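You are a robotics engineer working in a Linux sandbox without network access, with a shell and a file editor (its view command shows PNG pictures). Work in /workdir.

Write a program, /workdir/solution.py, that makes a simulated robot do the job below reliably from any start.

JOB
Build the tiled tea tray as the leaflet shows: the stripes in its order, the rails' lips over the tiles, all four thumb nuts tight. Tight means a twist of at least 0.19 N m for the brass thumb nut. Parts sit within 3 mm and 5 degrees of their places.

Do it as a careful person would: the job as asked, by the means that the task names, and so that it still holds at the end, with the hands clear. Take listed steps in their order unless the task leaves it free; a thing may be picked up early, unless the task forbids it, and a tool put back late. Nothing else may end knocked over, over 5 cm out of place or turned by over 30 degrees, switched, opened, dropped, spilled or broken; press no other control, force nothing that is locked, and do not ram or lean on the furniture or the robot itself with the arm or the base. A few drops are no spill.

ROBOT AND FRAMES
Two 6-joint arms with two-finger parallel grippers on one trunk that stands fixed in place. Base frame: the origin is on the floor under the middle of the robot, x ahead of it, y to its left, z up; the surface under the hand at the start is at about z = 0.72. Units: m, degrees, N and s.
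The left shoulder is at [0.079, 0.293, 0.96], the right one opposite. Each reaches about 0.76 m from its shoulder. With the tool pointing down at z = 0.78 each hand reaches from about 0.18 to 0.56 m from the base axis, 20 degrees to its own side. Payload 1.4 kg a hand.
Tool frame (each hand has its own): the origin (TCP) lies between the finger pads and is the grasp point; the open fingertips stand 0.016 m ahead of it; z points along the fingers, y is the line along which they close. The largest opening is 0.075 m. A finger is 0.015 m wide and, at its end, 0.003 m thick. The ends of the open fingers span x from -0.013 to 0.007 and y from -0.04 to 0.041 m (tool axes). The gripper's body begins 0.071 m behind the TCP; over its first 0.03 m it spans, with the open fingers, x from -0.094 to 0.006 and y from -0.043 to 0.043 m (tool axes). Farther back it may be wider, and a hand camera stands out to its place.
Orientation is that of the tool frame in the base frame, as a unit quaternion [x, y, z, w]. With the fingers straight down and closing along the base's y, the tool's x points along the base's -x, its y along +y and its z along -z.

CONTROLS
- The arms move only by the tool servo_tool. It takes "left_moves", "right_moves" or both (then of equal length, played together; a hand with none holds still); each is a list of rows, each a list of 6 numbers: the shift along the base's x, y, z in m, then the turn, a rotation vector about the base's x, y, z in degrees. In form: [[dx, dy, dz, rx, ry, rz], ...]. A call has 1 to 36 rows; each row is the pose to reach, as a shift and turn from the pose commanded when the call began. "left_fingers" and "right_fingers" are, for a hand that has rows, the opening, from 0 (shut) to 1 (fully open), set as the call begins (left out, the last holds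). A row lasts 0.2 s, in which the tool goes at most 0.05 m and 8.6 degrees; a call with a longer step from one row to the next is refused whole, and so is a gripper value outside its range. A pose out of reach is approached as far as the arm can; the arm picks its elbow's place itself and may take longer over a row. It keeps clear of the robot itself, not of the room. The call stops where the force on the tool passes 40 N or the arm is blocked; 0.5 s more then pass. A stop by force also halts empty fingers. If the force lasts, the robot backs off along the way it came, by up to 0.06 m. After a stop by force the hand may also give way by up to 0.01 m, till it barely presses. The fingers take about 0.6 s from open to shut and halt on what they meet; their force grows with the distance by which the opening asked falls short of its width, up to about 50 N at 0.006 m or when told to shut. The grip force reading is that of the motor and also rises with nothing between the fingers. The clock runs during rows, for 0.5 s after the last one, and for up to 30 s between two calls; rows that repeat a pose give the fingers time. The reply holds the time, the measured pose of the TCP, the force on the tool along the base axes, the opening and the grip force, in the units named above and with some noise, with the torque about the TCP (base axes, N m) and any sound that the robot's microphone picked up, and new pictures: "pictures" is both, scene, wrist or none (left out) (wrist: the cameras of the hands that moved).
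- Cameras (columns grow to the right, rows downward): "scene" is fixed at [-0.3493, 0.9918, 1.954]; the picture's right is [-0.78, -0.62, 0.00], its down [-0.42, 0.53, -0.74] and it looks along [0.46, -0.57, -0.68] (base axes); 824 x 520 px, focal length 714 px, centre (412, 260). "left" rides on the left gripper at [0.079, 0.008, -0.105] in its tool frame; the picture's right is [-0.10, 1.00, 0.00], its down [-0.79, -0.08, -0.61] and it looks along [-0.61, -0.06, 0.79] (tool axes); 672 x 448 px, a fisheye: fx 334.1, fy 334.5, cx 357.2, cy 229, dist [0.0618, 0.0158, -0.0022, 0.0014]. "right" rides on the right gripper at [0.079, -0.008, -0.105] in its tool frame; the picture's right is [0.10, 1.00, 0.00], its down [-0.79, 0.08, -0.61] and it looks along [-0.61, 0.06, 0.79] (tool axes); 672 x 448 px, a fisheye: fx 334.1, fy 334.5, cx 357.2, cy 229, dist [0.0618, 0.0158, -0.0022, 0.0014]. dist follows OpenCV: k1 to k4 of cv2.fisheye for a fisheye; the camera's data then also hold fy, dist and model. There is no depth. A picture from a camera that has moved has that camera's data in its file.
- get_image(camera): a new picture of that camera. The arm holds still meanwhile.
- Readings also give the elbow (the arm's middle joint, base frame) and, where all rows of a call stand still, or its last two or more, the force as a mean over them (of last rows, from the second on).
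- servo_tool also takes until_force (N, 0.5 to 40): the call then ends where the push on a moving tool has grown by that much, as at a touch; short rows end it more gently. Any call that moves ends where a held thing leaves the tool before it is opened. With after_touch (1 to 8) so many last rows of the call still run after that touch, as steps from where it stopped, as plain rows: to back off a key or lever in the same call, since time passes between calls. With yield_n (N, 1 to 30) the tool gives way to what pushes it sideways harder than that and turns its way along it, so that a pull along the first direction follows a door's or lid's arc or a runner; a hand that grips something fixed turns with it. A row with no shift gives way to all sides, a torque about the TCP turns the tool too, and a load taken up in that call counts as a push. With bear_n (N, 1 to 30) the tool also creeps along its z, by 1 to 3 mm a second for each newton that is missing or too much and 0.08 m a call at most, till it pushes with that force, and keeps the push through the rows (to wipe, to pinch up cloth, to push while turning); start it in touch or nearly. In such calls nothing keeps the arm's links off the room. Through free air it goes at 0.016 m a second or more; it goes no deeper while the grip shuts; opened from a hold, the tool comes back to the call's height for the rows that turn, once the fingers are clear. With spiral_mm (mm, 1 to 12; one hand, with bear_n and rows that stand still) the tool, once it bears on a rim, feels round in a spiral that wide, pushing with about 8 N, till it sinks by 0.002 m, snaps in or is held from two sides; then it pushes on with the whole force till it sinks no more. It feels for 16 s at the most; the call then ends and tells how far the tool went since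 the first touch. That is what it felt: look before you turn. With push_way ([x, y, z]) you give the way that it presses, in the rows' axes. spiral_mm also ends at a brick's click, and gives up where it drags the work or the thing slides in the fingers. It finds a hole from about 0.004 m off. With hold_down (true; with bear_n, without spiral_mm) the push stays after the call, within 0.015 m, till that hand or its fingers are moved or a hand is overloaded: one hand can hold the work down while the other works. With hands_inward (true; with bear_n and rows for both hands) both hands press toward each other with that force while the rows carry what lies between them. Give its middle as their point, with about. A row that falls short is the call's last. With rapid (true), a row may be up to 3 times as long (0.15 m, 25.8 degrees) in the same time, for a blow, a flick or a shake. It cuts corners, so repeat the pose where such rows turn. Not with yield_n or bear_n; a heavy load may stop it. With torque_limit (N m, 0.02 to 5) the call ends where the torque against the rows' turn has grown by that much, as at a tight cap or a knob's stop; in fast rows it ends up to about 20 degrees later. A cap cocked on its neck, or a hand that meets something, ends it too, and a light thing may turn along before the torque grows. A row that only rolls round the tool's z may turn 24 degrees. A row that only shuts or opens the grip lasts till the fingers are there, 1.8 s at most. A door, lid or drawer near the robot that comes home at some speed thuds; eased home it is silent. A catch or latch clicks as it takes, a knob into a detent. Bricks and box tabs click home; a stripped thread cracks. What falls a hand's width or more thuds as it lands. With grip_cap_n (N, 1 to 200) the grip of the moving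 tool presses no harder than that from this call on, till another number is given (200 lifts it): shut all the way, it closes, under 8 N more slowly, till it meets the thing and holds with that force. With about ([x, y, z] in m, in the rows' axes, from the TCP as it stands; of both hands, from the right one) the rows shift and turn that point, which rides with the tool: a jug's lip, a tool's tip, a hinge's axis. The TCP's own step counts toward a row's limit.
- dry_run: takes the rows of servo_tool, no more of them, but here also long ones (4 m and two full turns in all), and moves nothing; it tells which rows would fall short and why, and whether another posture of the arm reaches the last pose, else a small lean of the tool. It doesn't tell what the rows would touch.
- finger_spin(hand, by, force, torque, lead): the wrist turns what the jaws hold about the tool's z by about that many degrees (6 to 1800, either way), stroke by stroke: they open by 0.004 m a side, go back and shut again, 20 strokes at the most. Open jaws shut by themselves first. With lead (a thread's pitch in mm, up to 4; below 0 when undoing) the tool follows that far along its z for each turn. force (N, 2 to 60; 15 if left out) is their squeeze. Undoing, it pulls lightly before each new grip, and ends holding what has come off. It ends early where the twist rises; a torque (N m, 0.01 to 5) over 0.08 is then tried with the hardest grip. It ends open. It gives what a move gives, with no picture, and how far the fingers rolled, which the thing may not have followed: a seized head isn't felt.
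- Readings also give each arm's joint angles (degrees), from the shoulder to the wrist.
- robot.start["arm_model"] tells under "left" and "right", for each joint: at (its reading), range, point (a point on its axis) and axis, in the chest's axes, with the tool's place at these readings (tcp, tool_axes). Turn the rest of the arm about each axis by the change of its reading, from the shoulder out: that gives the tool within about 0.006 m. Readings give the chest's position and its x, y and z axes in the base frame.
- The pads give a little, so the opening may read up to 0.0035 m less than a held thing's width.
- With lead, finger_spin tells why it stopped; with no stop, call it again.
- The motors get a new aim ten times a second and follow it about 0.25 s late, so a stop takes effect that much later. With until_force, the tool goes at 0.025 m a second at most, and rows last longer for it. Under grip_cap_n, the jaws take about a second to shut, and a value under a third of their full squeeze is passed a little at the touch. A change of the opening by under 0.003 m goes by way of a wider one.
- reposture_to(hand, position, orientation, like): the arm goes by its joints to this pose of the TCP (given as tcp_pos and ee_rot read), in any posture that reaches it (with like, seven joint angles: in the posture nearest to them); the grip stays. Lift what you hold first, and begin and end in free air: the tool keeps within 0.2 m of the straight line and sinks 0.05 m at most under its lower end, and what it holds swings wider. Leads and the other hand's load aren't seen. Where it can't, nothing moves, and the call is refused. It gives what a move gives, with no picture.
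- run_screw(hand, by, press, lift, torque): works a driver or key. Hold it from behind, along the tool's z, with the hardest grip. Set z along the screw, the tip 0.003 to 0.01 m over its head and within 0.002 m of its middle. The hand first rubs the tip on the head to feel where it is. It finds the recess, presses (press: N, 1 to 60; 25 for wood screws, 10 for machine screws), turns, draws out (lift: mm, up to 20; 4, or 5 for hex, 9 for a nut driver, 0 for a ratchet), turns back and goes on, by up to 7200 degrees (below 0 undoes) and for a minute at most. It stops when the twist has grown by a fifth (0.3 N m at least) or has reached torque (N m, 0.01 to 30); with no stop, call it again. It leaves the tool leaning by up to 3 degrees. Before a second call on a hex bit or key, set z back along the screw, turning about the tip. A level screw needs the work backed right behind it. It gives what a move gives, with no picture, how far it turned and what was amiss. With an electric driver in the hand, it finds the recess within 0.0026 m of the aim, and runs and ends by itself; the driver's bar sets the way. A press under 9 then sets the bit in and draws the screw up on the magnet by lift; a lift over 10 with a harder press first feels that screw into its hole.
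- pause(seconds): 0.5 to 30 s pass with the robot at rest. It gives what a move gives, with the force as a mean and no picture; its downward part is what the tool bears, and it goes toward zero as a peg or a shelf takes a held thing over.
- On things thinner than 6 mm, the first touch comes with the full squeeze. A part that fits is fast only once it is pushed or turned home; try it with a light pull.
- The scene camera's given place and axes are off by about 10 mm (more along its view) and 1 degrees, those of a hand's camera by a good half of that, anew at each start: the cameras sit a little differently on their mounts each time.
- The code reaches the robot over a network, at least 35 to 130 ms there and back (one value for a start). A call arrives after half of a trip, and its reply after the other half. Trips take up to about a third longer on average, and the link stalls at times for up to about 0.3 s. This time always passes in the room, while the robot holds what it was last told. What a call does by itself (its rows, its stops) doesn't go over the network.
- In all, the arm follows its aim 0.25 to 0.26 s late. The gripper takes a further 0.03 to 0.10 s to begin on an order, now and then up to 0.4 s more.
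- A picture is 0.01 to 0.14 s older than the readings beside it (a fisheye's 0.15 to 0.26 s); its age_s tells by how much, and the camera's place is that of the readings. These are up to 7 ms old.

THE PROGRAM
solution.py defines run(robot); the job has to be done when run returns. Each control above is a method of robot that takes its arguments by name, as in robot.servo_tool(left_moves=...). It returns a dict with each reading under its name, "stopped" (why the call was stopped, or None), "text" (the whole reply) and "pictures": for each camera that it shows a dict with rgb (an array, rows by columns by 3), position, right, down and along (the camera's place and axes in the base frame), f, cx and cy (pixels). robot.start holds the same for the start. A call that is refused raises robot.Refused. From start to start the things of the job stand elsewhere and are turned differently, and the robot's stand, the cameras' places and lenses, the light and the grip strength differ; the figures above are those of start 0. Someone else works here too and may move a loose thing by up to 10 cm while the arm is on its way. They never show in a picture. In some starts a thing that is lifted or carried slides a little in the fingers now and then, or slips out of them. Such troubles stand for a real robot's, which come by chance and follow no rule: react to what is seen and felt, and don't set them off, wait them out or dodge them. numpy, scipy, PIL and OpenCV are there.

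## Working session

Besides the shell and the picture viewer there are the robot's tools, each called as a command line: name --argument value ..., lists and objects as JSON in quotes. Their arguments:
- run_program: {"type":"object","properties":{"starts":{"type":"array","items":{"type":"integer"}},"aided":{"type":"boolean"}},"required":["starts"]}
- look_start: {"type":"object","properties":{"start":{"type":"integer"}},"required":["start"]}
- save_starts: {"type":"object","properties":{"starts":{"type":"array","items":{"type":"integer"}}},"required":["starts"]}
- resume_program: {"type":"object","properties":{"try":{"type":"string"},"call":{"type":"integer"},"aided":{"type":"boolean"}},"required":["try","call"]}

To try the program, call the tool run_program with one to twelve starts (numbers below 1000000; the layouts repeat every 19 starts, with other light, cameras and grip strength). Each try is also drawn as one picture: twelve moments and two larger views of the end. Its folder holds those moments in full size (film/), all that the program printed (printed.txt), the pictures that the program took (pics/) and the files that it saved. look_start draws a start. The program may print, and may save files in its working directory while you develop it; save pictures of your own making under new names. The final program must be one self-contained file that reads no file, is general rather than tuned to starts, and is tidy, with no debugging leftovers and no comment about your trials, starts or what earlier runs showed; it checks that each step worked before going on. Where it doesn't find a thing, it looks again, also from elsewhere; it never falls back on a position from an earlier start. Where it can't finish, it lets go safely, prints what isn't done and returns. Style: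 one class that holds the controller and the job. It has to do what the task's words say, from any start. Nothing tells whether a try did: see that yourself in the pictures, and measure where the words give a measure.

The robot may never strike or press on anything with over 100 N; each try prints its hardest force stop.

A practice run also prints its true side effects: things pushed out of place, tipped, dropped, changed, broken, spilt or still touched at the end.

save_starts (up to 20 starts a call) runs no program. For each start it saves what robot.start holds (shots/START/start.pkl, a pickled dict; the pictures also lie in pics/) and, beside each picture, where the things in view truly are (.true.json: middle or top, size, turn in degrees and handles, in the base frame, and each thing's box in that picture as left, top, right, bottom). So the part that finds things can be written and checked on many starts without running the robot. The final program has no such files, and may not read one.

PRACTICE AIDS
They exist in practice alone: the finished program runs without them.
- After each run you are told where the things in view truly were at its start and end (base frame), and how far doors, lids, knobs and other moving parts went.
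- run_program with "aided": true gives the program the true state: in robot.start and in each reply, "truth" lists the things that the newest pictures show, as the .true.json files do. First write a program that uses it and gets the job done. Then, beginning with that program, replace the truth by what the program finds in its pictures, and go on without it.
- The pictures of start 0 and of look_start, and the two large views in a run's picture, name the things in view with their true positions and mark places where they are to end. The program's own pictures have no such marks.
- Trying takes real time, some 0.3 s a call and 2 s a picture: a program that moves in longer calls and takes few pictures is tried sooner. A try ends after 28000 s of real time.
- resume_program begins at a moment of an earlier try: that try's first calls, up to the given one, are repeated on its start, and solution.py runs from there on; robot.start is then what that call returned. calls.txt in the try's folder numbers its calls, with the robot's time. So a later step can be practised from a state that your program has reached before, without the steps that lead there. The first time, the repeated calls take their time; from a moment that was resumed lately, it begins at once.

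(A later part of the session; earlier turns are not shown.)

```bash
cd /workdir && cat src/e_touch.py && cat src/f_controller.py
```

```text
# ---------------------------------------------------------------- grips
# A grip is the tool's pose in the part's frame.

GRIP_DEPTH = {'tile': 0.0042, 'rail': 0.0055, 'bar': 0.006, 'nut': 0.0085}
HOVER, PLAY = 0.026, 0.0055


def grip_width(part):
    return part.size[1] + 0.005 * (part.kind == 'rail')


def skew_of(part, grips):
    """By what angle the fingers turn the part as they shut in those grips."""
    return np.arctan2(-grips[..., 0, 1] * grips[..., 1, 1], grips[..., 1, 1] ** 2) * (part.kind != 'nut')


def opening(part, grips, play=PLAY):
    """How wide the fingers must be open to come to those grips with so much play on either side."""
    skew = np.abs(skew_of(part, grips))
    return (grip_width(part) + 2 * play + 0.016 * np.sin(skew)) / np.cos(skew)


def symmetries(part):
    """The turns after which the part looks the same."""
    return about(2, np.linspace(0, 2 * np.pi, 24 if part.kind == 'nut' else 2 - part.sided, endpoint=False))


def grip_at(tip, yaw, tilt, lean=0):
    """The grip with the fingertips at that point; the angles are in degrees."""
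    pose = tool_pose(tip, yaw * DEG, tilt * DEG, lean * DEG)
    return pose @ rigid((0, 0, -TIP))


def righting_grips():
    """Grips across the rim of a nut that leans.  It is put down as if held in a less tilted grip,
    which brings it near enough to upright to fall on its boss."""
    for tilt, beyond, limits in itertools.product(range(-156, 157, 6), (0.0035, 0.001), ((-32, 38), (-20, 28))):
        shown = np.clip(tilt, *limits)
        pose, hold = (grip_at(NUT_MIDDLE * UP, 0, angle) @ rigid((0, 0, beyond)) for angle in (tilt, shown))
        hold = raised(hold, nut_depth(np.cos((tilt - shown) * DEG)) - NUT_MIDDLE)
        yield pose, hold, (shown / 30) ** 2 + ((tilt - shown) / 12) ** 2 + (beyond < 0.002), False


def plain_grips(part):
    """Grips across a part that lies flat.  One that is skew or leans squares the part up as it shuts."""
    reach, best = {'tile': (0.06, -0.02), 'rail': (0.125, -0.105), 'bar': (0.06, -0.025), 'nut': (0, 0)}[part.kind]
    skews = (0, -14, 14, -28, 28) if part.kind == 'tile' else (0, 180)[:1 + part.sided]
    width, nut = grip_width(part), part.kind == 'nut'
    for tilt, lean, skew in itertools.product(range(-32 * nut, 41, 8), (0, -7, 7, -14, 14), skews):
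        slope, straight = width * abs(np.sin(lean * DEG)), lean == 0 and skew % 180 == 0
        if slope < 0.0045:
            depth = GRIP_DEPTH[part.kind] if straight else 0.008
            height = part.size[2] - depth + 0.003 * abs(np.sin(tilt * DEG)) + slope / 2 + PLAY * abs(np.sin(lean * DEG))
            pose, hold = grip_at(height * UP, skew, tilt, lean), grip_at(height * UP, 180 * (skew == 180), tilt)
            for offset in np.arange(-reach, reach + MM, 0.01):
                shift = rigid((-offset if skew == 180 else offset, (width - part.size[1]) / 2, 0))
                cost = ((offset - best) / 0.04) ** 2 + (tilt / 20) ** 2 + abs(lean) / 6 + abs(wrap(skew, 180)) / 7
                square = straight and tilt <= 24 and (part.kind != 'tile' or offset < 0.015)
                yield shift @ pose, shift @ hold, cost, square


def grips_on(part):
    """Ways to hold a part: how the fingers come to it, how it then sits in them, what that costs,
    and whether it is square enough to fit the part with."""
    columns = zip(*plain_grips(part), *(righting_grips() if leans(part) else ()))
    return Record(**dict(zip(('poses', 'holds', 'costs', 'square'), map(np.array, columns))))


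def some_grips(grips, chosen):
    holds = grips.holds[chosen]
    return Record(poses=grips.poses[chosen], holds=holds, ends=holds, costs=grips.costs[chosen])


def hand_points(gap):
    """Points on the hand's lower faces, in the tool's frame: of the fingertips, and of the rest."""
    z = np.r_[TIP:0.003:-0.003, 0.0:-0.066:-0.005]
    thickness, back = np.interp(z, FINGER_Z, FINGER_THICKNESS), np.interp(z, FINGER_Z, FINGER_BACK)
    front = np.full_like(z, FINGER_FRONT)
    fingers = np.vstack([np.c_[x, side * (gap / 2 + y), z] for side in (-1, 1) for x, y in (
        (front, thickness), (back, 0 * z + MM), ((front + back) / 2, thickness * 0.6))])
    body = ground_grid((-0.094, -0.05), (0.01, 0.051), -0.068, 0.0125).reshape(-1, 3)
    flanks = list(itertools.product((-0.094, -0.06, -0.025, 0.006), (-0.05, 0.05), (-0.09, -0.115, -0.14)))
    camera = ground_grid((0.03, -0.02), (0.111, 0.021), -0.088, 0.02).reshape(-1, 3)
    return fingers[fingers[:, 2] > 0.002], np.vstack([fingers[fingers[:, 2] <= 0.002], body, flanks, camera])


def dip(grip):
    """How a tile in that grip is pitched, its far end on the pocket's floor, so that the fingertips
    stay above its neighbour."""
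    far, tips = -np.sign(grip[0, 0]), apply(grip, hand_points(0.0)[0])
    x, _, z = tips[tips[:, 2].argmin()]
    slope = (TILE_HEIGHT + 0.0035 - z) / (TILE_LENGTH / 2 - far * x)
    return nudged(np.eye(4), np.array([0, 0, 0, 0, far * slope, 0]), np.array([far * TILE_LENGTH / 2, 0, 0]))


def hand_clear(tools, gaps, things):
    """For a stack of tool poses: whether the hand, open by those gaps, stays clear of the things and the table."""
    clear, gaps = np.ones(len(tools), bool), np.broadcast_to(gaps, len(tools))
    for shut, wide, beside, above in zip(hand_points(0.0), hand_points(1.0), (0.0012, 0.004), (0.0004, 0.003)):
        if clear.any():
            points = shut + gaps[clear, None, None] * (wide - shut)
            world = (points @ tools[clear, :3, :3].transpose(0, 2, 1) + tools[clear, None, :3, 3]).reshape(-1, 3)
            low = world[:, 2] < TABLE + CLUTTER_HEIGHT + above
            free = ~low
            free[low] = world[low, 2] > ground_height(world[low], things, beside) + above
            clear[clear] = free.reshape(-1, len(shut)).all(1)
    return clear


def grips_clear(part, poses, grips, play, things):
    """For stacks of a part's poses and of grips on it: whether the open hand stays clear of the things,
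    and the part too as the fingers square it up."""
    clear, skews = hand_clear(poses @ grips, opening(part, grips, play), things), skew_of(part, grips)
    askew = clear & (np.abs(skews) > 3 * DEG)
    if askew.any():
        sides = np.array(list(itertools.product(np.linspace(-0.5, 0.5, 9), (-0.55, 0.55), (0.3,)))) * part.size
        tips = (grips[askew] @ (0, 0, TIP, 1))[:, None, :3]
        local = (sides - tips) @ about(2, -skews[askew])[:, :3, :3] + tips
        world = (local @ poses[askew, :3, :3].transpose(0, 2, 1) + poses[askew, None, :3, 3]).reshape(-1, 3)
        clear[askew] = (ground_height(world, things, 0.002) < world[:, 2]).reshape(-1, len(sides)).all(1)
    return clear


def footprint(part, margin=0.0):
    """Points all over the underside of a part, in its frame."""
    half = np.array([part.size[0], grip_width(part)]) / 2 + margin
    xs, ys = (np.linspace(-h, h, int(h / 0.002) + 2) for h in half)
    aside = (grip_width(part) - part.size[1]) / 2
    return np.stack(np.broadcast_arrays(xs[:, None], ys + aside, 0.0), -1).reshape(-1, 3)


def level_spot(part, x, y, yaw, things):
    """The pose in which the part would lie level there, with room round it, or None."""
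    pose = flat_pose(x, y, 0, yaw)
    spots = footprint(part, 0.009)
    heights = ground_height(apply(pose, spots), things)
    pose[2, 3] = heights.max()
    carried = spots[heights > pose[2, 3] - 0.001, :2]
    needed = np.minimum(part.size[:2] * (0.25, 0.4) + 0.004, 0.06) if part.kind != 'nut' else part.size[:2] / 2
    if (carried.max(0) > needed).all() and (carried.min(0) < -needed).all() and len(carried) > 0.4 * len(spots):
        return pose
    return None


def push_poses(point, way, tip_height):
    """Tool poses, with their costs, in which the shut fingers touch a part's side at that point,
    ready to push it that way."""
    options = list(itertools.product(np.arange(0, 360, 15), (-12, 0, 12, 24, 34),
                                     (0, -15, 15, -30, 30, -40, 40, -50, 50)))
    heading = np.arctan2(way[1], way[0])
    poses = np.array([tool_pose((0, 0, 0), heading + yaw * DEG, tilt * DEG, lean * DEG) for yaw, tilt, lean in options])
    fingers = np.vstack(hand_points(0.0))
    fingers = fingers[fingers[:, 2] > -0.03] @ poses[:, :3, :3].transpose(0, 2, 1)
    poses[:, 2, 3] = tip_height - fingers[..., 2].min(1)
    below = fingers[..., 2] + poses[:, None, 2, 3] < point[2] + 0.001
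    foremost = fingers[np.arange(len(poses)), np.where(below, fingers @ way, -1).argmax(1)]
    middle = (fingers * below[..., None]).sum(1) / below.sum(1)[:, None]
    poses[:, :2, 3] = (point - middle - ((foremost - middle) @ way)[:, None] * way)[:, :2]
    yaw, tilt, lean = np.array(options).T
    costs = (tilt / 20) ** 2 + (lean / 20) ** 2 + np.abs(np.sin(2 * yaw * DEG)) + 2 * np.maximum(np.cos(yaw * DEG), 0)
    return poses, costs


def pushes_on(part, pose, things, shares):
    """Pushes that slide the part along itself, or swing one end round the other, by those shares of the
    free way.  Each has its stroke (point, way, distance, height of the fingertips) and the pose that it leads to."""
    def blocked(pose):
        spots = apply(pose, outline)
        return (ground_height(spots, things) > spots[:, 2] + 0.003).sum()

    outline, pushes = footprint(part, 0.004)[::3], []
    (end, side, top), touching = part.size * (0.5, 0.5, 1), blocked(pose)
    turns = about(2, np.arange(0, 360, 30 if part.kind == 'nut' else 180) * DEG)
    for turn, swing in itertools.product(turns, (0,) if part.kind == 'nut' else (0, -1, 1)):
        point, pivot = apply(pose @ turn, [(end - 0.015 * abs(swing), -swing * side, top), (0.005 - end, 0, top)])
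        step = (np.r_[0, 0, 0, swing * UP / norm(point - pivot)] if swing
                else np.r_[unit(pivot - point) * (1, 1, 0), 0, 0, 0])
        free = 0.0
        while free < 0.083 and blocked(nudged(pose, (free + 0.006) * step, pivot)) <= touching:
            free += 0.006
        for distance in [share * free for share in shares if share * free > 0.01]:
            motion = nudged(np.eye(4), distance * step, pivot)
            stroke = point, unit(apply(motion, point) - point), distance, point[2] - top + 0.004
            pushes.append(Record(stroke=stroke, pose=motion @ pose))
    return pushes


def nut_grip(yaw, tilt):
    """A grip on a nut that stands on its stud; the angles are in degrees."""
    return grip_at((NUT_HEIGHT - 0.008 + 0.003 * abs(np.sin(tilt * DEG))) * UP, yaw, tilt)


def longest_run(flags):
    """The slice of the longest stretch of true flags."""
    ends = np.flatnonzero(np.diff(np.r_[0, flags, 0])).reshape(-1, 2)
    return slice(*max(ends, key=np.ptp, default=(0, 0)))


def chances(part, offsets, blur):
    """How likely each of the part's holes goes over its stud, at offsets of (along, across, turn)."""
    across = offsets[..., 1:2] + offsets[..., 2:] * HOLES[part.kind]
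    return 1 / (1 + np.exp(np.minimum((np.hypot(offsets[..., :1], across) - CATCH[part.kind]) / blur, 30)))


def possible_errors(grip):
    """Samples of how a held part may truly lie off from where pictures put it: along, across, turn."""
    random = np.random.default_rng(0)
    errors = random.normal(size=(1500, 3)) * (0.7 * MM, 0.55 * MM, 0.25 * DEG) * random.choice((1, 1, 1, 2), (1500, 1))
    errors[:, 1] -= errors[:, 2] * grip[0, 3]
    errors[0] = 0
    return errors

ATTEMPTS, MOST_STROKES = 10, 36
SLIDE, MOST_SLIDE = 0.027, 0.045  # how far an end of the tray is pushed at a time, and in all
MOST_PUSH, STIFFNESS = 28, 2000  # N, and N/m of an arm up and down
TIGHT, TWIST_MARGIN = 0.19, 0.11  # N m; the margin is for the joints' friction in the reading


class TrayBuilder:
    """The controller of both arms, and the job.  A step that goes wrong raises RuntimeError,
    or ValueError if a fit to the pictures breaks down."""

    def __init__(self, robot):
        self.robot, self.arms, self.workers = robot, {}, []
        self.board, self.parts, self.mats, self.clutter = None, [], [], []
        self.lost = None  # what is to be found again
        self.ghosts = []  # parts as they were wrongly thought to lie
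        self.snags = []  # where the fingers have met something unseen
        self.slid = 0.0  # how far the tray has been pushed
        for side, way in zip(SIDES, (1, -1)):
            picture = robot.start['pictures'][side]
            arm = Record(side=side, way=way, foot=rigid((0.06, 0.3 * way, robot.start['chest position'][2])),
                         errors=np.zeros(len(ARM_ERRORS)), fix=np.eye(4), sure_fix=np.eye(4),
                         wood=wood_colour(picture), held=None, grip=None, parked=False)
            self.take_readings(arm, robot.start)
            arm.command, arm.mount = arm.read, inverse(arm.read) @ camera_pose(picture)
            self.arms[side] = arm

    # ------------------------------------------------------------ moving

    def take_readings(self, arm, reply):
        arm.read = quaternion_pose(reply[f'{arm.side}_tcp_pos'], reply[f'{arm.side}_ee_rot'])
        arm.gap, arm.force = reply[f'{arm.side}_finger_gap'], np.array(reply[f'{arm.side}_force'])

    def tool(self, arm):
        """Where the tool truly is."""
        return arm.fix @ true_tool(arm.foot, arm.errors, arm.read)

    def reading_for(self, arm, tool):
        return arm.foot @ forward(joints_for(arm.foot, arm.errors, inverse(arm.fix) @ tool)[0])

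    def read_point(self, arm, point):
        """Where a point near the tool is, in the terms of the arm's readings."""
        return apply(arm.read @ inverse(self.tool(arm)), point)

    def postures(self, arm, tools):
        """The joints for these tool poses, as read and as they act: an arm whose wrist is truly
        pitched inward reaches less far, as if its elbow were straighter."""
        read, true = joints_for(arm.foot, arm.errors, tools)
        true[..., 2] -= np.clip(3 * (arm.errors[3] - DEG), 0, 9 * DEG)
        return read, true

    def room(self, arm, tools):
        """How far, as an angle, the arm stays from its limits at these tool poses."""
        read, true = self.postures(arm, tools)
        from_stand = (stand_room(arm.foot, arm.foot @ forward(read)) - 0.003) / 0.07
        return np.min([joint_room(read), joint_room(true), from_stand], 0)

    def stretch(self, arm, tools):
        """By how much the elbow is straighter than is easy at these tool poses."""
        return np.maximum(ELBOW_EASY - np.minimum(*self.postures(arm, tools))[..., 2], 0)

    def servo(self, arm, commands, gap=None, picture=False, may_stop=False, **options):
        """Plays commanded poses, in as many calls as they need."""
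        if gap is not None:
            options[f'{arm.side}_fingers'] = float(np.clip(gap / 0.075, 0, 1))
        while commands:
            steps = [difference(pose, arm.command) for pose in commands[:36]]
            count = next((i for i, step in enumerate(steps) if norm(step[3:]) > 172 * DEG), len(steps))
            options[f'{arm.side}_moves'] = [(step / np.repeat([1, DEG], 3)).tolist() for step in steps[:count]]
            if picture and count == len(commands):
                options['pictures'] = 'wrist'
            reply = self.robot.servo_tool(**options)
            self.take_readings(arm, reply)
            arm.command, commands = commands[count - 1], commands[count:]
            lag = difference(arm.read, arm.command)
            far_behind = norm(lag[:3]) > 0.012 or norm(lag[3:]) > 4 * DEG
            if reply['stopped'] or far_behind and 'out of reach' in reply['text']:
                arm.command = arm.read
            if arm.held:
                arm.held.pose = self.tool(arm) @ arm.grip
            dbg_servo(self, arm, reply)  #dbg
            if self.slipped(arm) and not may_stop:
                raise RuntimeError(f'the {arm.held.kind} has slipped')
            if reply['stopped']:
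                if may_stop:
                    break
                raise RuntimeError(f'the {arm.side} hand was stopped')
        return reply

    def slipped(self, arm):
        """Whether the held part has fallen, or hangs by a mere edge or by its handle."""
        return arm.held and arm.gap < grip_width(arm.held) - 0.006

    def move(self, arm, *goals, pace=1.0, rest=1, **options):
        """Takes the tool through true poses, resting so many rows at the last, and wherever it must settle."""
        commands, to_foot = [arm.command], inverse(arm.foot)
        before = self.stretch(arm, true_tool(arm.foot, arm.errors, arm.command))
        for goal in goals:
            if self.room(arm, inverse(arm.fix) @ goal) < -6 * DEG:
                raise RuntimeError(f'a place is out of the {arm.side} hand\'s reach')
            rows = path_between(to_foot @ commands[-1], to_foot @ self.reading_for(arm, goal), pace)
            stretch = self.stretch(arm, inverse(arm.fix) @ goal)
            settling, before = int(np.clip(2 * (stretch - before), 0, stretch) / DEG), stretch
            commands += [arm.foot @ row for row in rows + rows[-1:] * (1 + settling)]
        arm.parked = arm.parked and not goals
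        commands = commands[1:-1] + commands[-1:] * rest
        return self.servo(arm, commands, **options)

    def correct(self, arm, goal, **options):
        """Adds to the command most of what the tool still lacks of the goal, against the joints' friction."""
        step = 0.8 * difference(goal, self.tool(arm))
        step /= max(1, norm(step[:3]) / 0.02, norm(step[3:]) / (4 * DEG))
        return self.servo(arm, [nudged(arm.command, step)] * 2, **options)

    def safe_height(self, arm):
        """The height of the TCP at which the hand and its load pass over the kit."""
        tops = [apply(thing.pose, thing.boxes[:, 1])[:, 2].max() for thing in self.things() if thing is not arm.held]
        return max(tops, default=TABLE + 0.1) + TIP + (0.028 if arm.held else 0.02)

    def travel_height(self, arm):
        """A load only goes from place to place within the kit; an empty hand may also cross the clutter."""
        return max(self.safe_height(arm), 0 if arm.held else TABLE + CLUTTER_HEIGHT + TIP + 0.025)

    def lifted(self, arm, pose, height):
        """The pose raised to that height, and drawn in so far that the arm is no more stretched than before."""
        allowed = self.stretch(arm, inverse(arm.fix) @ pose) + 2 * DEG
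        pose = raised(pose, max(height - pose[2, 3], 0))
        inward = unit(np.r_[arm.foot[:2, 3] - pose[:2, 3], 0])
        options = np.array([rigid(inward * distance) @ pose for distance in np.arange(0, 0.15, 0.001)])
        tools = inverse(arm.fix) @ options
        return options[np.argmax((self.room(arm, tools) > -2 * DEG) & (self.stretch(arm, tools) < allowed))]

    def travel(self, arm, goal, **options):
        """Goes up, across and down to the goal, with the other arm out of the way.  An unusual lag
        there is allowed for from then on."""
        for other in self.arms.values():
            if other is not arm:
                self.park(other)
        here, height = self.tool(arm), self.travel_height(arm)
        if norm(difference(goal, here)[:2]) > 0.08:
            arm.fix = np.eye(4)
            here = self.tool(arm)
        above = self.lifted(arm, goal, height + self.stretch(arm, goal) * MM / DEG)
        reply = self.move(arm, self.lifted(arm, here, height), above, goal, **options)
        lag, usual = difference(arm.read, arm.command), np.repeat([1.5 * MM, 0.4 * DEG], 3)
        arm.command = nudged(arm.command, 0.8 * (lag - np.clip(lag, -usual, usual)))
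        return reply

    def park(self, arm):
        if not arm.parked:
            azimuth, height = arm.way * 42 * DEG, TABLE + 0.23
            place = arm.foot[:3, 3] + 0.27 * about(2, azimuth)[:3, 0]
            here = self.tool(arm)
            self.move(arm, self.lifted(arm, here, self.travel_height(arm)),
                      tool_pose((*(arm.foot[:2, 3] + (0.27, 0)), height), 0, 10 * DEG),
                      tool_pose((*place[:2], height), azimuth, 10 * DEG))
            arm.parked = True

    def distance(self, arm, pose):
        return norm(pose[:2, 3] - arm.foot[:2, 3])

    def nearest_arm(self, pose):
        return min(self.workers, key=lambda arm: self.distance(arm, pose))

    def remoteness(self, part):
        return self.distance(self.nearest_arm(part.pose), part.pose)

    def things(self):
        return [self.board, *self.parts] if self.board else []

    # ------------------------------------------------------------ surveying

    def viewpoint(self, arm, target, yaw, tilt, distance):
        """A tool pose from which the camera sees the target, turned by yaw from the arm's heading."""
        outward = unit(np.r_[target[:2] - arm.foot[:2, 3], 0])
        for back in np.r_[np.arange(0, 0.3, 0.01), -np.arange(0, 0.3, 0.01)]:
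            pose = tool_pose((0, 0, 0), np.arctan2(outward[1], outward[0]) + yaw, tilt)
            sight = pose[:3, :3] @ (-np.sin(17 * DEG), 0, np.cos(17 * DEG))
            pose[:3, 3] = target - distance * sight - pose[:3, :3] @ arm.mount[:3, 3] - back * outward
            pose[2, 3] = max(pose[2, 3], self.safe_height(arm) + 0.02)
            margin = 3 * DEG if arm.errors.any() else 9 * DEG
            if (self.room(arm, pose) > margin and self.postures(arm, pose)[1][2] > ELBOW_EASY + margin
                    and self.distance(arm, pose) > 0.17):
                return pose
        return None

    def view_of(self, arm, reply):
        tool = self.tool(arm)
        view = make_view(reply['pictures'][arm.side], tool @ arm.mount, arm.wood)
        mask_hand(view, tool, arm.gap)
        return view

    def sight_board(self):
        """Finds the board roughly: in the first pictures, else in new ones from other places."""
        pictures = self.robot.start['pictures']
        views = [make_view(pictures['scene'], camera_pose(pictures['scene']), wood_colour(pictures['scene']))]
        views += [self.view_of(arm, self.robot.start) for arm in self.arms.values()]
        for side, y in (('right', -0.1), ('left', 0.1), ('right', -0.4), ('left', 0.4), (None, None)):
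            pose = find_board(views, flat_pose(0.42, 0, 0, 0), (0.33, 0.75))
            if pose is not None:
                self.board = make_part('board', pose=pose)
                return
            if side:
                arm = self.arms[side]
                goal = self.viewpoint(arm, np.array([0.42, y, TABLE]), 0, 10 * DEG, 0.34)
                views = [self.view_of(arm, self.travel(arm, goal, rest=3, picture=True))]
        raise RuntimeError('the board is not to be seen')

    def photograph(self, arm, targets, gap):
        """Pictures of (place on the board's plane, yaw, tilt, distance), each with its readings."""
        shots = []
        for place, yaw, tilt, distance in targets:
            goal = self.viewpoint(arm, apply(self.board.pose, (*place, 0)), yaw * DEG, tilt * DEG, distance)
            if goal is not None:
                reply = self.travel(arm, goal, rest=3, gap=gap, picture=True)
                shots.append(Record(arm=arm, read=arm.read, gap=arm.gap, weight=None,
                                    picture=reply['pictures'][arm.side]))
        return shots

    def develop(self, shot):
        arm = shot.arm
        tool = true_tool(arm.foot, arm.errors, shot.read)
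        view = make_view(shot.picture, tool @ arm.mount, arm.wood)
        mask_hand(view, tool, shot.gap)
        return view

    def calibrate(self, arm, sightings):
        """Measures where the arm's camera sits and how its readings err, on pictures of the board."""
        shots = self.photograph(arm, [((0, 0), arm.way * yaw, tilt, distance) for yaw, tilt, distance in (
            (0, 10, 0.34), (50, 15, 0.31), (90, 8, 0.28), (20, 32, 0.31), (-10, 3, 0.25), (-45, 12, 0.29),
            (-85, 25, 0.29))], 0.075)
        arm.wood = np.median([wood_colour(shot.picture) for shot in shots], 0)
        mean = dict(shots[0].picture, rgb=np.mean([shot.picture['rgb'] for shot in shots], 0, np.float32))
        arm.mount, share = fit_mount(make_view(mean, arm.mount, arm.wood), np.mean([shot.gap for shot in shots]))
        dbg('mount', arm.side, share)  #dbg
        for spread in (1.0, 0.3, 1.5):
            self.sight(shots, sightings, spread)
        return sum(shot.weight is not None for shot in shots) >= 4 and share > 0.5

    def sight(self, shots, sightings, spread):
        """Adds those shots to the sightings in which the board can be made out."""
        for shot in shots:
            if shot.weight is None:
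                view = self.develop(shot)
                weight, clear = lock_on_board(view, self.board, spread * freedom_of(25, 25, 25, 4, 4, 4))
                dbg('lock', shot.arm.side, clear)  #dbg
                if clear > 0.6:
                    shot.on_board, shot.weight = inverse(self.board.pose) @ view.pose, weight
                    sightings.append(shot)
                    self.fit_errors(sightings)

    def fit_errors(self, sightings):
        """Fits both arms' errors and the board's place to the cameras' poses as seen on the board."""
        size, origin = len(ARM_ERRORS), self.board.pose
        scatter = np.diag(np.repeat([0.6 * MM, 0.15 * DEG], 3) ** 2)

        def board_at(x):
            return nudged(origin, np.r_[x[-3:-1], 0, 0, 0, x[-1]])

        def misfit(x, shot):
            errors = x[:size] if shot.arm.side == 'left' else x[size:-3]
            return difference(board_at(x) @ shot.on_board, true_tool(shot.arm.foot, errors, shot.read) @ shot.arm.mount)

        x = np.r_[self.arms['left'].errors, self.arms['right'].errors, 0, 0, 0]
        spread = np.r_[ARM_ERRORS, ARM_ERRORS, 0.05, 0.05, 0.2]
        for shot in sightings:
            if len(sightings) < 4 or not hasattr(shot, 'slopes'):
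                base = misfit(x, shot)
                shot.slopes = np.array([base - misfit(x + step, shot) for step in 1e-5 * np.eye(len(x))]).T / 1e-5
        for _ in range(3):
            information, pull = np.diag(spread ** -2), -x / spread ** 2
            for shot in sightings:
                weight, off = np.linalg.inv(np.linalg.inv(shot.weight) + scatter), misfit(x, shot)
                weight /= np.sqrt(1 + off @ weight @ off / 25)
                information += shot.slopes.T @ weight @ shot.slopes
                pull += shot.slopes.T @ weight @ off
            x = x + np.linalg.solve(information, pull)
        self.arms['left'].errors, self.arms['right'].errors, self.board.pose = x[:size], x[size:-3], board_at(x)
        dbg_fit(np.array([misfit(x, shot) for shot in sightings]))  #dbg

    def survey(self):
        """Calibrates the arms on the board, then finds the mats and the kit's parts around it."""
        self.sight_board()
        self.workers = [arm for arm in self.arms.values() if self.distance(arm, self.board.pose) < 0.68]
        sightings, shots = [], []
        for arm in reversed(self.workers):
            if not self.calibrate(arm, sightings) and not self.calibrate(arm, sightings):
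                raise RuntimeError(f'the {arm.side} camera does not make out the board')
            for side in (-arm.way,) if len(self.workers) > 1 else (1, -1):
                shots += self.photograph(arm, [((side * u, v), side * yaw, 12, 0.29) for u, v, yaw in (
                    (0.10, 0.22, -25), (0.30, 0.20, 30), (0.40, 0.08, -30), (0.36, -0.06, 20), (0.27, -0.08, -20),
                    (0.22, -0.02, 50))], 0)
        dbg_save(self, 'shots', sightings, shots)  #dbg
        self.take_stock(sightings, shots)

    def take_stock(self, sightings, shots):
        """Finds the mats and the parts in the survey's pictures.  The first finds serve to align the
        views, doubtful parts are then found anew, and the calibration is refined."""
        board, everything = self.board, sightings + shots
        self.sight(shots, sightings, 0.3)
        views = [self.develop(shot) for shot in everything]
        for shot, view in zip(everything, views):
            if shot.weight is not None:
                view.pose = board.pose @ shot.on_board
        for index in range(3):
            plan = plan_view(views, board.pose @ rigid((0, 0.11, 0)), (0.64, 0.31))
            self.mats = find_mats(plan)
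            for part in self.parts:
                part.merit = clearness(best_views(views, part.pose[:3, 3]), part, [])
            self.parts = [part for part in self.parts if part.merit > 0.68 and not leans(part)]
            guesses = guess_places(plan, self.missing(), self.things())
            self.parts += find_parts(views, guesses, self.missing(), self.things(), self.mats)
            if index < 2:
                weights = align_views(views, board, self.parts)
            dbg('stock', len(self.parts), 'missing', self.missing())  #dbg
        self.clutter, to_board = find_clutter(plan, board, self.things() + self.mats), inverse(board.pose)
        for shot, view, weight in zip(everything, views, weights):
            shot.on_board, shot.weight = to_board @ view.pose, weight
        self.fit_errors(everything)
        for thing in self.parts + self.mats + self.clutter:
            thing.pose = board.pose @ to_board @ thing.pose
        for part in self.parts:
            settle_part(part, self.others(part))
            part.merit *= not leans(part)
        return views, plan  #dbg

    def missing(self):
        names = list(KIT)
        for part in self.parts:
            names.remove((part.kind, part.colour))
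        return names
```

```bash
cd /workdir && cat src/h_job.py
```

```text
    # ------------------------------------------------------------ finding lost things

    def views_of(self, place, distance, yaws=(-30, 30), at_board=None):
        """Looks at a place from different sides."""
        arm, views = self.nearest_arm(rigid(place)), []
        for yaw in yaws:
            goal = self.viewpoint(arm, place, yaw * DEG, 12 * DEG, distance)
            if goal is not None:
                reply = self.travel(arm, goal, gap=0, rest=3, picture=True)
                views.append(self.look(arm, reply, at_board=at_board))
        return views

    def nuts_on_studs(self, views):
        """The missing nuts that the views show on studs which are thought to be free."""
        nuts = []
        for seat in NUT_SEATS if ('nut', None) in self.missing() and self.fitted('bar') else ():
            if self.part_at('nut', seat) is None:
                nut = make_part('nut', pose=raised(self.board.pose @ seat, NUT_START))
                shift_to_edges(views, nut, [], freedom_of(1, 1, 1.5, 0, 0, 0), 9)
                windows = [brass_window(view, apply(nut.pose, NUT_MIDDLE * UP), []) for view in views]
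                nut.merit, nut.place, nut.play, nut.sure = nut_merit(views, windows, nut, []), seat, 0.6, True
                dbg('   stud', seat[:2, 3] * 1000, nut.merit)  #dbg
                nuts += [nut] if nut.merit > 0.45 else []
        return nuts[:1]

    def scan(self, place, guesses):
        """Looks round a place for the missing parts.  A find counts for less where one has proved false."""
        views = self.views_of(place, 0.24, at_board=self.over_board(rigid(place), 0.03))
        for origin, half, height, tipped in ((self.board.pose, (0.21, 0.14), 0.03, False),
                                             (rigid(place), (0.24, 0.24), 0.014, False),
                                             (rigid(place), (0.2, 0.2), 0.028, True)):
            plan = plan_view(views, origin, half, TABLE + height)
            if plan.seen.mean() > 0.2:
                guesses = guesses + guess_places(plan, self.missing(), self.things(), tipped)
        guesses = [guess for guess in guesses
                   if ground_height(apply(guess.pose, footprint(guess, 0.015)), self.clutter, 0.002).min() == TABLE]
        found = views and (self.nuts_on_studs(views)
                           or find_parts(views, guesses, self.missing(), self.things(), self.mats))
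        for part in found:
            part.merit -= 0.06 * sum(overlap(part, ghost) > 0.5 for ghost in self.ghosts)
        dbg_save(self, 'scan', views, place)  #dbg
        self.parts += [part for part in found if not doubtful(part)]
        dbg('scan', place * 1000, 'found', *[x for p in found for x in (name_of(p), where(p.pose), p.merit)], 'missing', self.missing())  #dbg
        return found

    def search(self, name, last=None):
        """Looks for a missing part: round its last pose, then all over the table.  A doubtful find
        gets a closer look, and serves only if there is no better."""
        way, doubts, seen = -1 if name[0] == 'tile' else 1, [], []
        leads = [] if last is None else [make_part(*name, last)]
        places = list(apply(self.board.pose, [(side * u, v, 0) for side in (way, -way) for u, v in (
            (0.33, -0.08), (0.1, 0.2), (0.3, 0.2), (0.44, 0.04), (0.28, 0.06), (0.08, -0.07))]))
        while leads or places:
            guesses = [make_part(*name, lead.pose, lead.tipped) for lead in leads[:1]]
            seen.append(np.r_[leads.pop(0).pose[:2, 3], TABLE] if leads else places.pop(0))
            for part in self.scan(seen[-1], guesses):
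                if (part.kind, part.colour) == name:
                    if not doubtful(part):
                        return
                    doubts.append(part)
                    if part.merit > 0.44 and norm(part.pose[:2, 3] - np.array(seen)[:, :2]).min() > 0.04:
                        leads.append(part)
                        part.merit -= 0.04
        if not doubts:
            raise RuntimeError(f'a {name[0]} is not to be found')
        self.parts.append(max(doubts, key=lambda part: part.merit))
        self.parts[-1].sure = True

    def find_again(self, part):
        self.parts = without(self.parts, part)
        self.search((part.kind, part.colour), part.pose)

    def find_board_again(self):
        """Finds the board, with all that lies on it, after it has been moved."""
        arm = self.nearest_arm(self.board.pose)
        shots = self.photograph(arm, [((0, 0), yaw, 10, 0.33) for yaw in (-35, 35)], None)
        views = [self.develop(shot) for shot in shots]
        load = [thing for thing in self.things() if thing is not arm.held and self.over_board(thing.pose)]
        motion = find_moved(views, self.board, load)
        dbg('board again', motion is not None and mmdeg(difference(motion @ self.board.pose, self.board.pose)))  #dbg
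        if motion is None:
            raise RuntimeError('the board is not to be found')
        self.shift_board(motion)

    def put_aside(self, arm):
        """Lays the held part on the board within easy reach: on the tiles, or else far from the next ones."""
        part = arm.held
        if part.kind == 'nut' or part.merit < 0.3:
            arm.grip = arm.first_grip
        spots = np.reshape([spot @ symmetries(part) for spot in self.staging_spots(part)], (-1, 4, 4))
        tools, places = spots @ inverse(arm.grip), inverse(self.board.pose) @ spots
        room, away = self.room(arm, tools), np.where(places[:, 2, 3] > FLOOR + 0.005, 0.2, places[:, 0, 3])
        best = np.argsort(-np.minimum(room, 10 * DEG) - away + (room < 0))[:min(60, (room > 0).sum())]
        best = best[hand_clear(tools[best], grip_width(part) + 2 * PLAY, self.others())]
        if len(best):
            self.stage(arm, places[best[0]])
        else:
            self.put_back(arm)

    def put_back(self, arm):
        """Lays the held part down where it was picked up; one that has slipped hangs lower."""
        self.travel(arm, raised(arm.picked_at, 0.015 if self.slipped(arm) else 0.003), rest=3, may_stop=True)
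        arm.held = None
        self.withdraw(arm)

    def withdraw(self, arm):
        """Lifts the hand clear, with its load if it still has that fast."""
        if self.slipped(arm):
            self.lost = arm.held
            if arm.gap > 0.003:
                self.put_back(arm)
            arm.held = None
        if not arm.parked:
            arm.fix = np.eye(4)
            self.move(arm, gap=0 if arm.held else arm.gap + 0.008, rest=3, grip_cap_n=200, may_stop=True)
            self.move(arm, self.lifted(arm, self.tool(arm), self.travel_height(arm)), pace=0.3)

    def recover(self):
        """After a mishap: lifts and empties the hands, and finds again what fell or was not in its place."""
        for arm in self.workers:
            self.withdraw(arm)
        lost, self.lost = self.lost, None
        if lost is self.board:
            self.find_board_again()
        for arm in self.workers:
            if arm.held:
                self.put_aside(arm)
        if lost and lost is not self.board:
            self.ghosts.append(lost)
            self.find_again(lost)

    # ------------------------------------------------------------ the tiles

    def fitted(self, kind):
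        return [part for part in self.parts if part.kind == kind and part.place is not None]

    def part_at(self, kind, place):
        """The part that has been fitted at the place, or None."""
        return next((part for part in self.fitted(kind) if norm((part.place - place)[:3, 3]) < MM), None)

    def choose(self, kind, colour):
        """The loose part of that kind that lies on the board, else the surest and nearest to an arm."""
        def best():
            parts = [part for part in self.parts if (part.kind, part.colour) == (kind, colour) and part.place is None]
            return min(parts, default=None, key=lambda part: (
                not self.over_board(part.pose), doubtful(part), self.remoteness(part)))

        if best() is None:
            self.search((kind, colour))
        elif doubtful(best()):
            self.find_again(best())
        if best() is None:
            raise RuntimeError(f'no loose {kind} is left')
        return best()

    def inspect(self, parts, spots):
        """Measures parts from two sides of each spot on the board, their heights and tilts too."""
        views = sum((self.views_of(apply(self.board.pose, spot), 0.2, (-35, 35), True) for spot in spots), [])
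        near = [thing for thing in self.things() if self.over_board(thing.pose)]
        for part in parts:
            part.merit = fit_seated(views, part, without(near, part))
        free = [movable(view, freedom_of(1, 1, 1, 0.3, 0.3, 0.3), self.board.pose[:3, 3]) for view in views]
        free += [movable(part, seated_freedom(part)) for part in parts]
        polish(views, near, free, widths=(2, 1.3, 1))
        for part in parts:
            part.merit = clearness(views, part, without(near, part))
            dbg('INSPECT', name_of(part), part.merit, mmdeg(self.miss(part, part.place)))  #dbg
        dbg_save(self, 'inspect', views)  #dbg

    def insert(self, arm, place):
        """No finger fits between two tiles.  So the tile comes down pitched and beside its neighbour,
        slides to its place, and is set against the pocket's far wall; let go, its near end drops in."""
        tile, far = arm.held, -np.sign(inverse(arm.grip)[0, 0])
        crowding = [apply(inverse(self.board.pose) @ other.pose, footprint(other))[:, 0].max()
                    - (place[0, 3] - tile.size[1] / 2) for other in self.fitted('tile')]
        aside, high = 0.0035 + max([0.0] + crowding), 0.0048

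        def pitched(ahead, right=0.0):
            return rigid((right, 0, 0)) @ place @ rigid((far * ahead, 0, 0)) @ dip(inverse(arm.grip))

        def far_end():
            """How far the tile's far lower edge is beyond the pocket's wall, and how high over its floor."""
            x, _, z = apply(inverse(self.board.pose @ place) @ tile.pose, (far * TILE_LENGTH / 2, 0, 0))
            return far * x - TILE_LENGTH / 2 - MM, z

        self.bring(arm, pitched(-0.004, aside), 0.018)
        reply = self.move(arm, self.offer(arm, pitched(-0.004, aside), high), pace=0.3, rest=3, picture=True)
        self.look(arm, reply, at_board=True)
        for _ in range(3):
            self.line_up(arm, pitched(-0.004), high, (1.5, 0.7, 1.6))
            for _ in range(5):
                if far_end()[1] > 0.0008:
                    self.correct(arm, self.offer(arm, pitched(-0.004), -MM))
                    dbg('down', np.array(far_end()) / MM)  #dbg
            ahead = far * (self.board.pose @ place)[:3, 0] * (0.002 - far_end()[0])
            commands = [rigid(ahead * k / 4) @ arm.command for k in (1, 2, 3, 4, 4)]
            self.look(arm, self.servo(arm, commands, picture=True), firm=True)
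            self.line_up(arm, pitched(0.001), 0.0003, (1.4, 0.9, 1.8), 3)
            dbg('insert', mmdeg(self.miss(tile, pitched(0.001))), np.array(far_end()) / MM)  #dbg
            if far_end()[0] < 0.0014:
                break
        tile.place = place
        self.release(arm, place, 0.003)

    def lay_tile(self, index):
        """Lays a tile in its place, and has a closer look at it unless it plainly lies well."""
        tile = self.part_at('tile', stripe_place(index))
        if tile is None:
            arm, place = self.fetch(('tile', STRIPES[index]), stripe_place(index))
            tile = arm.held
            self.insert(arm, place)
            off, tile.play = self.miss(tile, tile.place), 0.8
            dbg('TILE', index, 'merit', tile.merit, mmdeg(off))  #dbg
            if tile.merit > 0.62 and (np.abs(off[:2]) < (0.002, 0.0016)).all() and tile.pose[2, 2] > 1 - 1e-9:
                return
        self.seat_tiles([tile], [tile.place[:3, 3]])

    def seat_tiles(self, tiles, spots):
        """Sees that the tiles lie flat in the pocket, and pushes down those that ride on an edge."""
        for _ in range(4):
            self.inspect(tiles, spots)
            for tile in tiles:
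                if tile.merit < 0.4 or np.abs(self.miss(tile, tile.place)[:2]).max() > 0.012:
                    self.lost = tile
                    raise RuntimeError('a tile is not in its place')
            riding = [tile for tile in tiles if highest_side(tile)[2] > TABLE + FLOOR + 0.002]
            for tile in without(tiles, *riding):
                tile.pose = flat_pose(*tile.pose[:2, 3], TABLE + FLOOR, yaw_of(tile.pose))
            if not riding:
                return
            for tile in riding:
                foot = highest_side(tile)
                way = unit((tile.pose[:3, 3] - foot) * (1, 1, 0))
                below = ground_height(foot - np.outer((0.002, 0.005, 0.008), way), self.others(tile)).max()
                distance = np.clip(difference(self.board.pose @ tile.place, tile.pose)[:3] @ way, MM, 0.01)
                self.push(tile, foot + TILE_HEIGHT * tile.pose[:3, 2], way, distance + 0.002, below + 0.0025)
                tile.pose = rigid(0.7 * distance * way) @ flat_pose(*tile.pose[:2, 3], TABLE + FLOOR, yaw_of(tile.pose))
        raise RuntimeError('a tile does not lie flat')

    def check_tiles(self):
        tiles = self.fitted('tile')
        self.seat_tiles(tiles, [(-0.07, 0, FLOOR), (0.07, 0, FLOOR)])
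        for tile in tiles:
            tile.play = 0.15

    # ------------------------------------------------------------ the rails, bars and nuts

    def hole_shifts(self, part, place):
        holes = np.outer(HOLES[part.kind], (1, 0, 0))
        return apply(part.pose, holes) - apply(self.board.pose @ place, holes)

    def hole_heights(self, part, place):
        """How high the part's holes are over their seats."""
        return self.hole_shifts(part, place)[:, 2]

    def hole_offsets(self, part, place):
        """How far the part's holes are beside their studs."""
        return norm(self.hole_shifts(part, place)[:, :2])

    def level_over(self, arm, place, height):
        """Holds the part well above its studs, so that it can come straight down on them."""
        self.hold_at(arm, place, height)
        self.line_up(arm, place, height, (2.5, 2.5, 2.5), 3)

    def find_studs(self, arm, place, top, depths):
        """Lets the held part down where its holes most likely meet the studs, till all go over them
        to those depths.  Each miss tells more of where they are.  The studs' tips are top over the seat."""
        part, errors = arm.held, possible_errors(inverse(arm.grip))
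        odds = np.ones(len(errors))
        for _ in range(10):
            options = errors[:300]
            prospects = chances(part, errors - options[:, None], 0.5 * MM).prod(-1) @ odds
            along, across, turn = -options[prospects.argmax()]
            aim = place @ flat_pose(along, across, 0, turn)
            self.hold_at(arm, aim, top + 0.004)
            if not self.line_up(arm, aim, top + 0.004, (0.7, 0.7, 1.4)) and self.hole_offsets(part, aim).max() > 0.003:
                self.move(arm, raised(self.tool(arm), 0.012), pace=0.2)
                self.level_over(arm, aim, top + 0.014)
                continue
            for depth in depths:
                self.hold_at(arm, aim, top - depth, 0.07)
                over = self.hole_heights(part, place) < top - 0.4 * depth
                dbg('PECK', part.kind, 'aim', np.r_[along / MM, across / MM, turn / DEG], 'at', mmdeg(self.miss(part, place, top)),  #dbg
                    'ends', (self.hole_heights(part, place) - top) / MM, over)  #dbg
                if not over.all():
                    break
            else:
                return aim
            likely = chances(part, errors + self.miss(part, place)[[0, 1, 5]], 0.4 * MM)
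            odds *= (0.1 + np.where(over, likely, 1 - likely)).prod(-1)
        raise RuntimeError(f'the {part.kind} does not go over its studs')

    def thread(self, kind, place):
        """Lowers a rail or a bar over its two studs.  A rail is drawn outward, to pass the tiles' ends."""
        part = self.part_at(kind, place)
        if part is None:
            arm, place = self.fetch((kind, None), place)
            part, top, outward = arm.held, STUD_TOP - place[2, 3], unit(place[:3, 3] * (1, 1, 0))
            self.bring(arm, rigid(-0.025 * outward) @ place, top + 0.014)
            self.level_over(arm, place, top + 0.012)
            aim = rigid(0.003 * outward * (kind == 'rail')) @ self.find_studs(arm, place, top, (0.009, top / 2 + 0.003))
            self.move(arm, self.offer(arm, aim, 0.4 * top), self.offer(arm, aim, 0.003), pace=0.1, rest=2)
            part.place = place
            self.release(arm, place, rise=0.04)
            dbg('THREAD end', part.merit, mmdeg(self.miss(part, place)))  #dbg
        self.inspect([part], apply(part.place, np.outer(HOLES[kind], (0.85, 0, 0))))
        off = self.miss(part, part.place)
        if part.merit < 0.35 or norm(off[:2]) > 0.003 or self.hole_heights(part, part.place).max() > 0.003:
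            self.lost = part if part.merit < 0.35 else None
            part.place = None
            raise RuntimeError(f'the {kind} is not seated')
        part.pose, part.play = flat_pose(*part.pose[:2, 3], TABLE + place[2, 3], yaw_of(part.pose)), 0.3

    def set_nut(self, place):
        """Puts a nut on its stud.  A touch beside the hole first tells just how high the stud's tip is."""
        top = STUD_TOP - place[2, 3]
        arm, place = self.fetch(('nut', None), place, top)
        nut = arm.held
        self.bring(arm, place, top + 0.018)
        beside = place @ rigid(0.0052 * unit(arm.grip[1, :3] * (1, 1, 0)))
        self.hold_at(arm, beside, top + 0.004)
        self.hold_at(arm, beside, top - 0.0045, 0.07)
        felt = self.hole_heights(nut, place)[0]
        dbg('NUT reference', (felt - top) / MM, mmdeg(self.miss(nut, beside, top)))  #dbg
        self.move(arm, self.offer(arm, beside, top + 0.004), pace=0.2)
        self.find_studs(arm, place, min(felt, top + 0.0025) if felt > top - 0.003 else top - MM, (0.008,))
        arm.held, nut.place, nut.play, nut.sure = None, place, 0.6, False
        nut.pose = raised(self.board.pose @ place, NUT_START)
        self.move(arm, gap=grip_width(nut) + 2 * PLAY, rest=2)

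    def plan_stroke(self, nut):
        """The arm, and its grips in the order of the turn, for the longest stroke round the nut."""
        plans = []
        for arm, tilt in itertools.product(self.workers, (15, 8, 22, 0, 30, -8, -15, -22, -30)):
            outward = nut.pose[:2, 3] - arm.foot[:2, 3]
            yaws = np.arctan2(outward[1], outward[0]) - yaw_of(nut.pose) + np.linspace(80, -80, 17) * DEG
            grips = np.array([nut_grip(yaw / DEG, tilt) for yaw in yaws])
            tools = self.board.pose @ nut.place @ grips
            stretch = self.stretch(arm, tools) / DEG
            good = (self.room(arm, tools) > 5 * DEG) & (stretch < stretch.min() + 3)
            good[good] = hand_clear(tools[good], grip_width(nut) + 0.009, self.others(nut))
            plans.append(Record(arm=arm, grips=grips[longest_run(good)], cost=abs(tilt - 14) / 8 + stretch.min()))
        plan = max(plans, key=lambda plan: len(plan.grips) - plan.cost - 2 * plan.arm.parked)
        dbg('STROKE', plan.arm.side, plan.cost, len(plan.grips))  #dbg
        return plan.arm, plan.grips

    def make_room(self, place):
        """If the robot's stand keeps the hand from turning round a front stud, pushes that end of the
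        tray back a little.  The tray then swings round a point as far on the other side of its middle."""
        rail, lever = min(self.fitted('rail'), key=lambda rail: rail.place[1, 3]), np.sign(place[0, 3]) * 0.1
        for _ in range(4):
            nut = self.part_at('nut', place) or make_part('nut', pose=self.board.pose @ place)
            nut.place, distance = place, min(SLIDE, (MOST_SLIDE - self.slid) * 0.6)
            if place[1, 3] > 0 or distance < 0.006 or len(self.plan_stroke(nut)[1]) > 8:
                return
            edge = apply(self.board.pose, (lever, -self.board.size[1] / 2, FRAME_TOP + RAIL_HEIGHT))
            pushed = self.push(rail, edge, self.board.pose[:3, 1], distance, TABLE + FRAME_TOP + 0.005, 9)
            self.slid += pushed
            pivot = apply(self.board.pose, (-lever, -self.board.size[1] / 4, 0))
            self.shift_board(nudged(np.eye(4), np.r_[0, 0, 0, 0, 0, pushed / (2 * lever)], pivot))
            self.views_of(self.board.pose[:3, 3], 0.26, (-15, 15), True)
            dbg('SLID', self.slid / MM, where(self.board.pose))  #dbg

    def swing(self, arm, nut, goal, gap, **options):
        """Sets the fingers, then takes the hand quickly round the nut to that grip."""
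        turn = wrap(yaw_of(nut.pose @ goal) - yaw_of(self.tool(arm)))
        count = int(abs(turn) / (20 * DEG)) + 1
        commands = [self.reading_for(arm, nut.pose @ about(2, turn * (index / count - 1)) @ goal)
                    for index in range(count + 1)]
        return self.servo(arm, [arm.command] * 2 + commands + commands[-1:], gap, rapid=True, **options)

    def gauge_nut(self, arm, nut, reply):
        """How high the nut on its stud still is over its seat.  One that can't be made out, at
        any height, is taken to have sunk a little."""
        view = self.look(arm, reply, at_board=True)
        seat, height = self.board.pose @ nut.place, self.hole_heights(nut, nut.place)[0]
        nut.merit = clearness([view], nut, [])
        if nut.merit < 0.5:
            nut.merit, best = max((clearness([view], make_part('nut', pose=raised(seat, up)), []), up)
                                  for up in np.arange(0, 0.007, 0.0003))
            height = best if nut.merit > 0.3 else height - 0.0003
        dbg('NUT', nut.merit, mmdeg(self.miss(nut, nut.place))[:2], height / MM)  #dbg
        nut.pose = raised(seat, max(height, 0))
        return height

    def twist(self, arm, nut):
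        """Turns the hand a step clockwise round the nut.  Returns the torque that it then bears."""
        pivot = self.read_point(arm, nut.pose[:3, 3])
        commands = [nudged(arm.command, np.r_[0, 0, 0, -angle * DEG * UP], pivot) for angle in (3, 6, 6, 6)]
        return self.servo(arm, commands)[f'{arm.side}_moment'][2]

    def twist_tight(self, arm, nut, grips):
        """Turns the nut step by step with a firm grip.  Tells whether it takes enough torque: once
        with the whole margin, or steadily with half of it while the fingers slip."""
        start = nut.pose @ grips[max(len(grips) // 2 - 4, 0)]
        self.move(arm, start, rest=2)
        self.correct(arm, start)
        idle, spare = np.clip(self.twist(arm, nut), 0.03, 0.12), [-TIGHT]
        self.move(arm, gap=0, grip_cap_n=40, rest=4)
        if arm.gap < grip_width(nut) - 0.006:
            self.lost = nut
            raise RuntimeError('no nut is between the fingers')
        while len(spare) < min(11, 1.6 * len(grips) - 1) and spare[-1] < TWIST_MARGIN:
            spare.append(self.twist(arm, nut) - idle - TIGHT)
        dbg('TWIST idle', idle, np.array(spare[1:]) * 100 + 19)  #dbg
        self.move(arm, gap=grip_width(nut) + 0.008, grip_cap_n=200, rest=3)
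        tight = spare[-1] >= TWIST_MARGIN or min(spare[-4:]) > TWIST_MARGIN / 2
        if tight:
            print(f'A nut is tight, at {TIGHT + spare[-1]:.2f} N m.')
        return tight

    def run_down(self, arm, nut, grips):
        """Spins the nut with a light grip till it resists or sinks no more, then twists it tight."""
        heights, resists = [], False
        for _ in range(MOST_STROKES):
            reply = self.swing(arm, nut, grips[0], grip_width(nut) + 0.008, picture=True)
            heights.append(self.gauge_nut(arm, nut, reply))
            stalled = len(heights) > 4 and np.mean(heights[-5:-3]) - np.mean(heights[-2:]) < 0.0003
            if (resists or stalled) and heights[-1] < 0.003:
                resists = False
                if self.twist_tight(arm, nut, grips):
                    return
                heights = heights[-1:]
            else:
                goal = raised(grips[-1], -0.0015 * (len(heights) < 4 and heights[-1] > 0.003))
                resists = self.swing(arm, nut, goal, 0.018, grip_cap_n=16, torque_limit=0.1, may_stop=True)['stopped']
        raise RuntimeError('a nut does not get tight')

    def screw(self, place):
        """Sets a nut on its stud and turns it tight."""
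        self.make_room(place)
        if self.part_at('nut', place) is None:
            self.set_nut(place)
        nut = self.part_at('nut', place)
        arm, grips = self.plan_stroke(nut)
        if len(grips) < 3:
            raise RuntimeError('the nut is out of reach')
        middle = grips[len(grips) // 2]
        reply = self.travel(arm, raised(nut.pose @ middle, 0.016), gap=grip_width(nut) + 2 * PLAY, rest=3, picture=True)
        self.gauge_nut(arm, nut, reply)
        if nut.merit < 0.3 and not nut.sure:
            self.lost = nut
            raise RuntimeError('a nut has left its stud')
        self.move(arm, nut.pose @ middle, pace=0.3)
        self.run_down(arm, nut, grips)
        self.gauge_nut(arm, nut, self.move(arm, raised(self.tool(arm), HOVER), pace=0.4, rest=3, picture=True))
        nut.play = 0.3

    # ------------------------------------------------------------ the job

    def steps(self):
        """The leaflet's steps: what each one is, and the method and arguments that do it."""
        steps = [('the survey of the kit', self.survey)]
        steps += [(f'tile {index + 1}', self.lay_tile, index) for index in range(len(STRIPES))]
        steps += [('the check of the tiles', self.check_tiles)]
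        steps += [(f'the {name} rail', self.thread, 'rail', flat_pose(0, v * STUD_V, FRAME_TOP, np.pi * (v > 0)))
                  for name, v in (('front', -1), ('back', 1))]
        steps += [(f'the {name} bar', self.thread, 'bar', flat_pose(u * STUD_U, 0, FRAME_TOP + RAIL_HEIGHT, np.pi / 2))
                  for name, u in (('left', -1), ('right', 1))]
        return steps + [(f'nut {index + 1}', self.screw, seat) for index, seat in enumerate(NUT_SEATS)]

    def persist(self, name, step, *arguments):
        """Does a step, and again after each mishap, up to a limit.  Returns the last mishap if all fail."""
        mishap = None
        for _ in range(ATTEMPTS):
            try:
                if mishap:
                    self.recover()
                step(*arguments)
                return None
            except (RuntimeError, ValueError, self.robot.Refused) as error:
                dbg('TROUBLE', error)  #dbg
                print(f'Trouble with {name}: {error}.')
                mishap = error
        return mishap

    def retire(self, arm):
        """Lays down what the hand still holds, and takes it out of the way."""
        self.withdraw(arm)
        if arm.held:
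            self.put_back(arm)
        self.park(arm)

    def build(self):
        """Does the job, or as much of it as can be done, and ends with the hands empty and clear."""
        steps = self.steps()
        for index, step in enumerate(steps):
            dbg('STEP', index, step[0])  #dbg
            dbg_save(self, 'step%d' % index)  #dbg
            mishap = self.persist(*step)
            if mishap:
                print(f'Gave up, as {mishap}.  Not done:', ', '.join(name for name, *_ in steps[index:]))
                break
        else:
            print('The tray is built.')
        for arm in self.workers:
            self.lost = None
            if self.persist(f'the {arm.side} hand', self.retire, arm):
                print(f'The {arm.side} hand could not be taken out of the way.')


def run(robot):
    TrayBuilder(robot).build()
```

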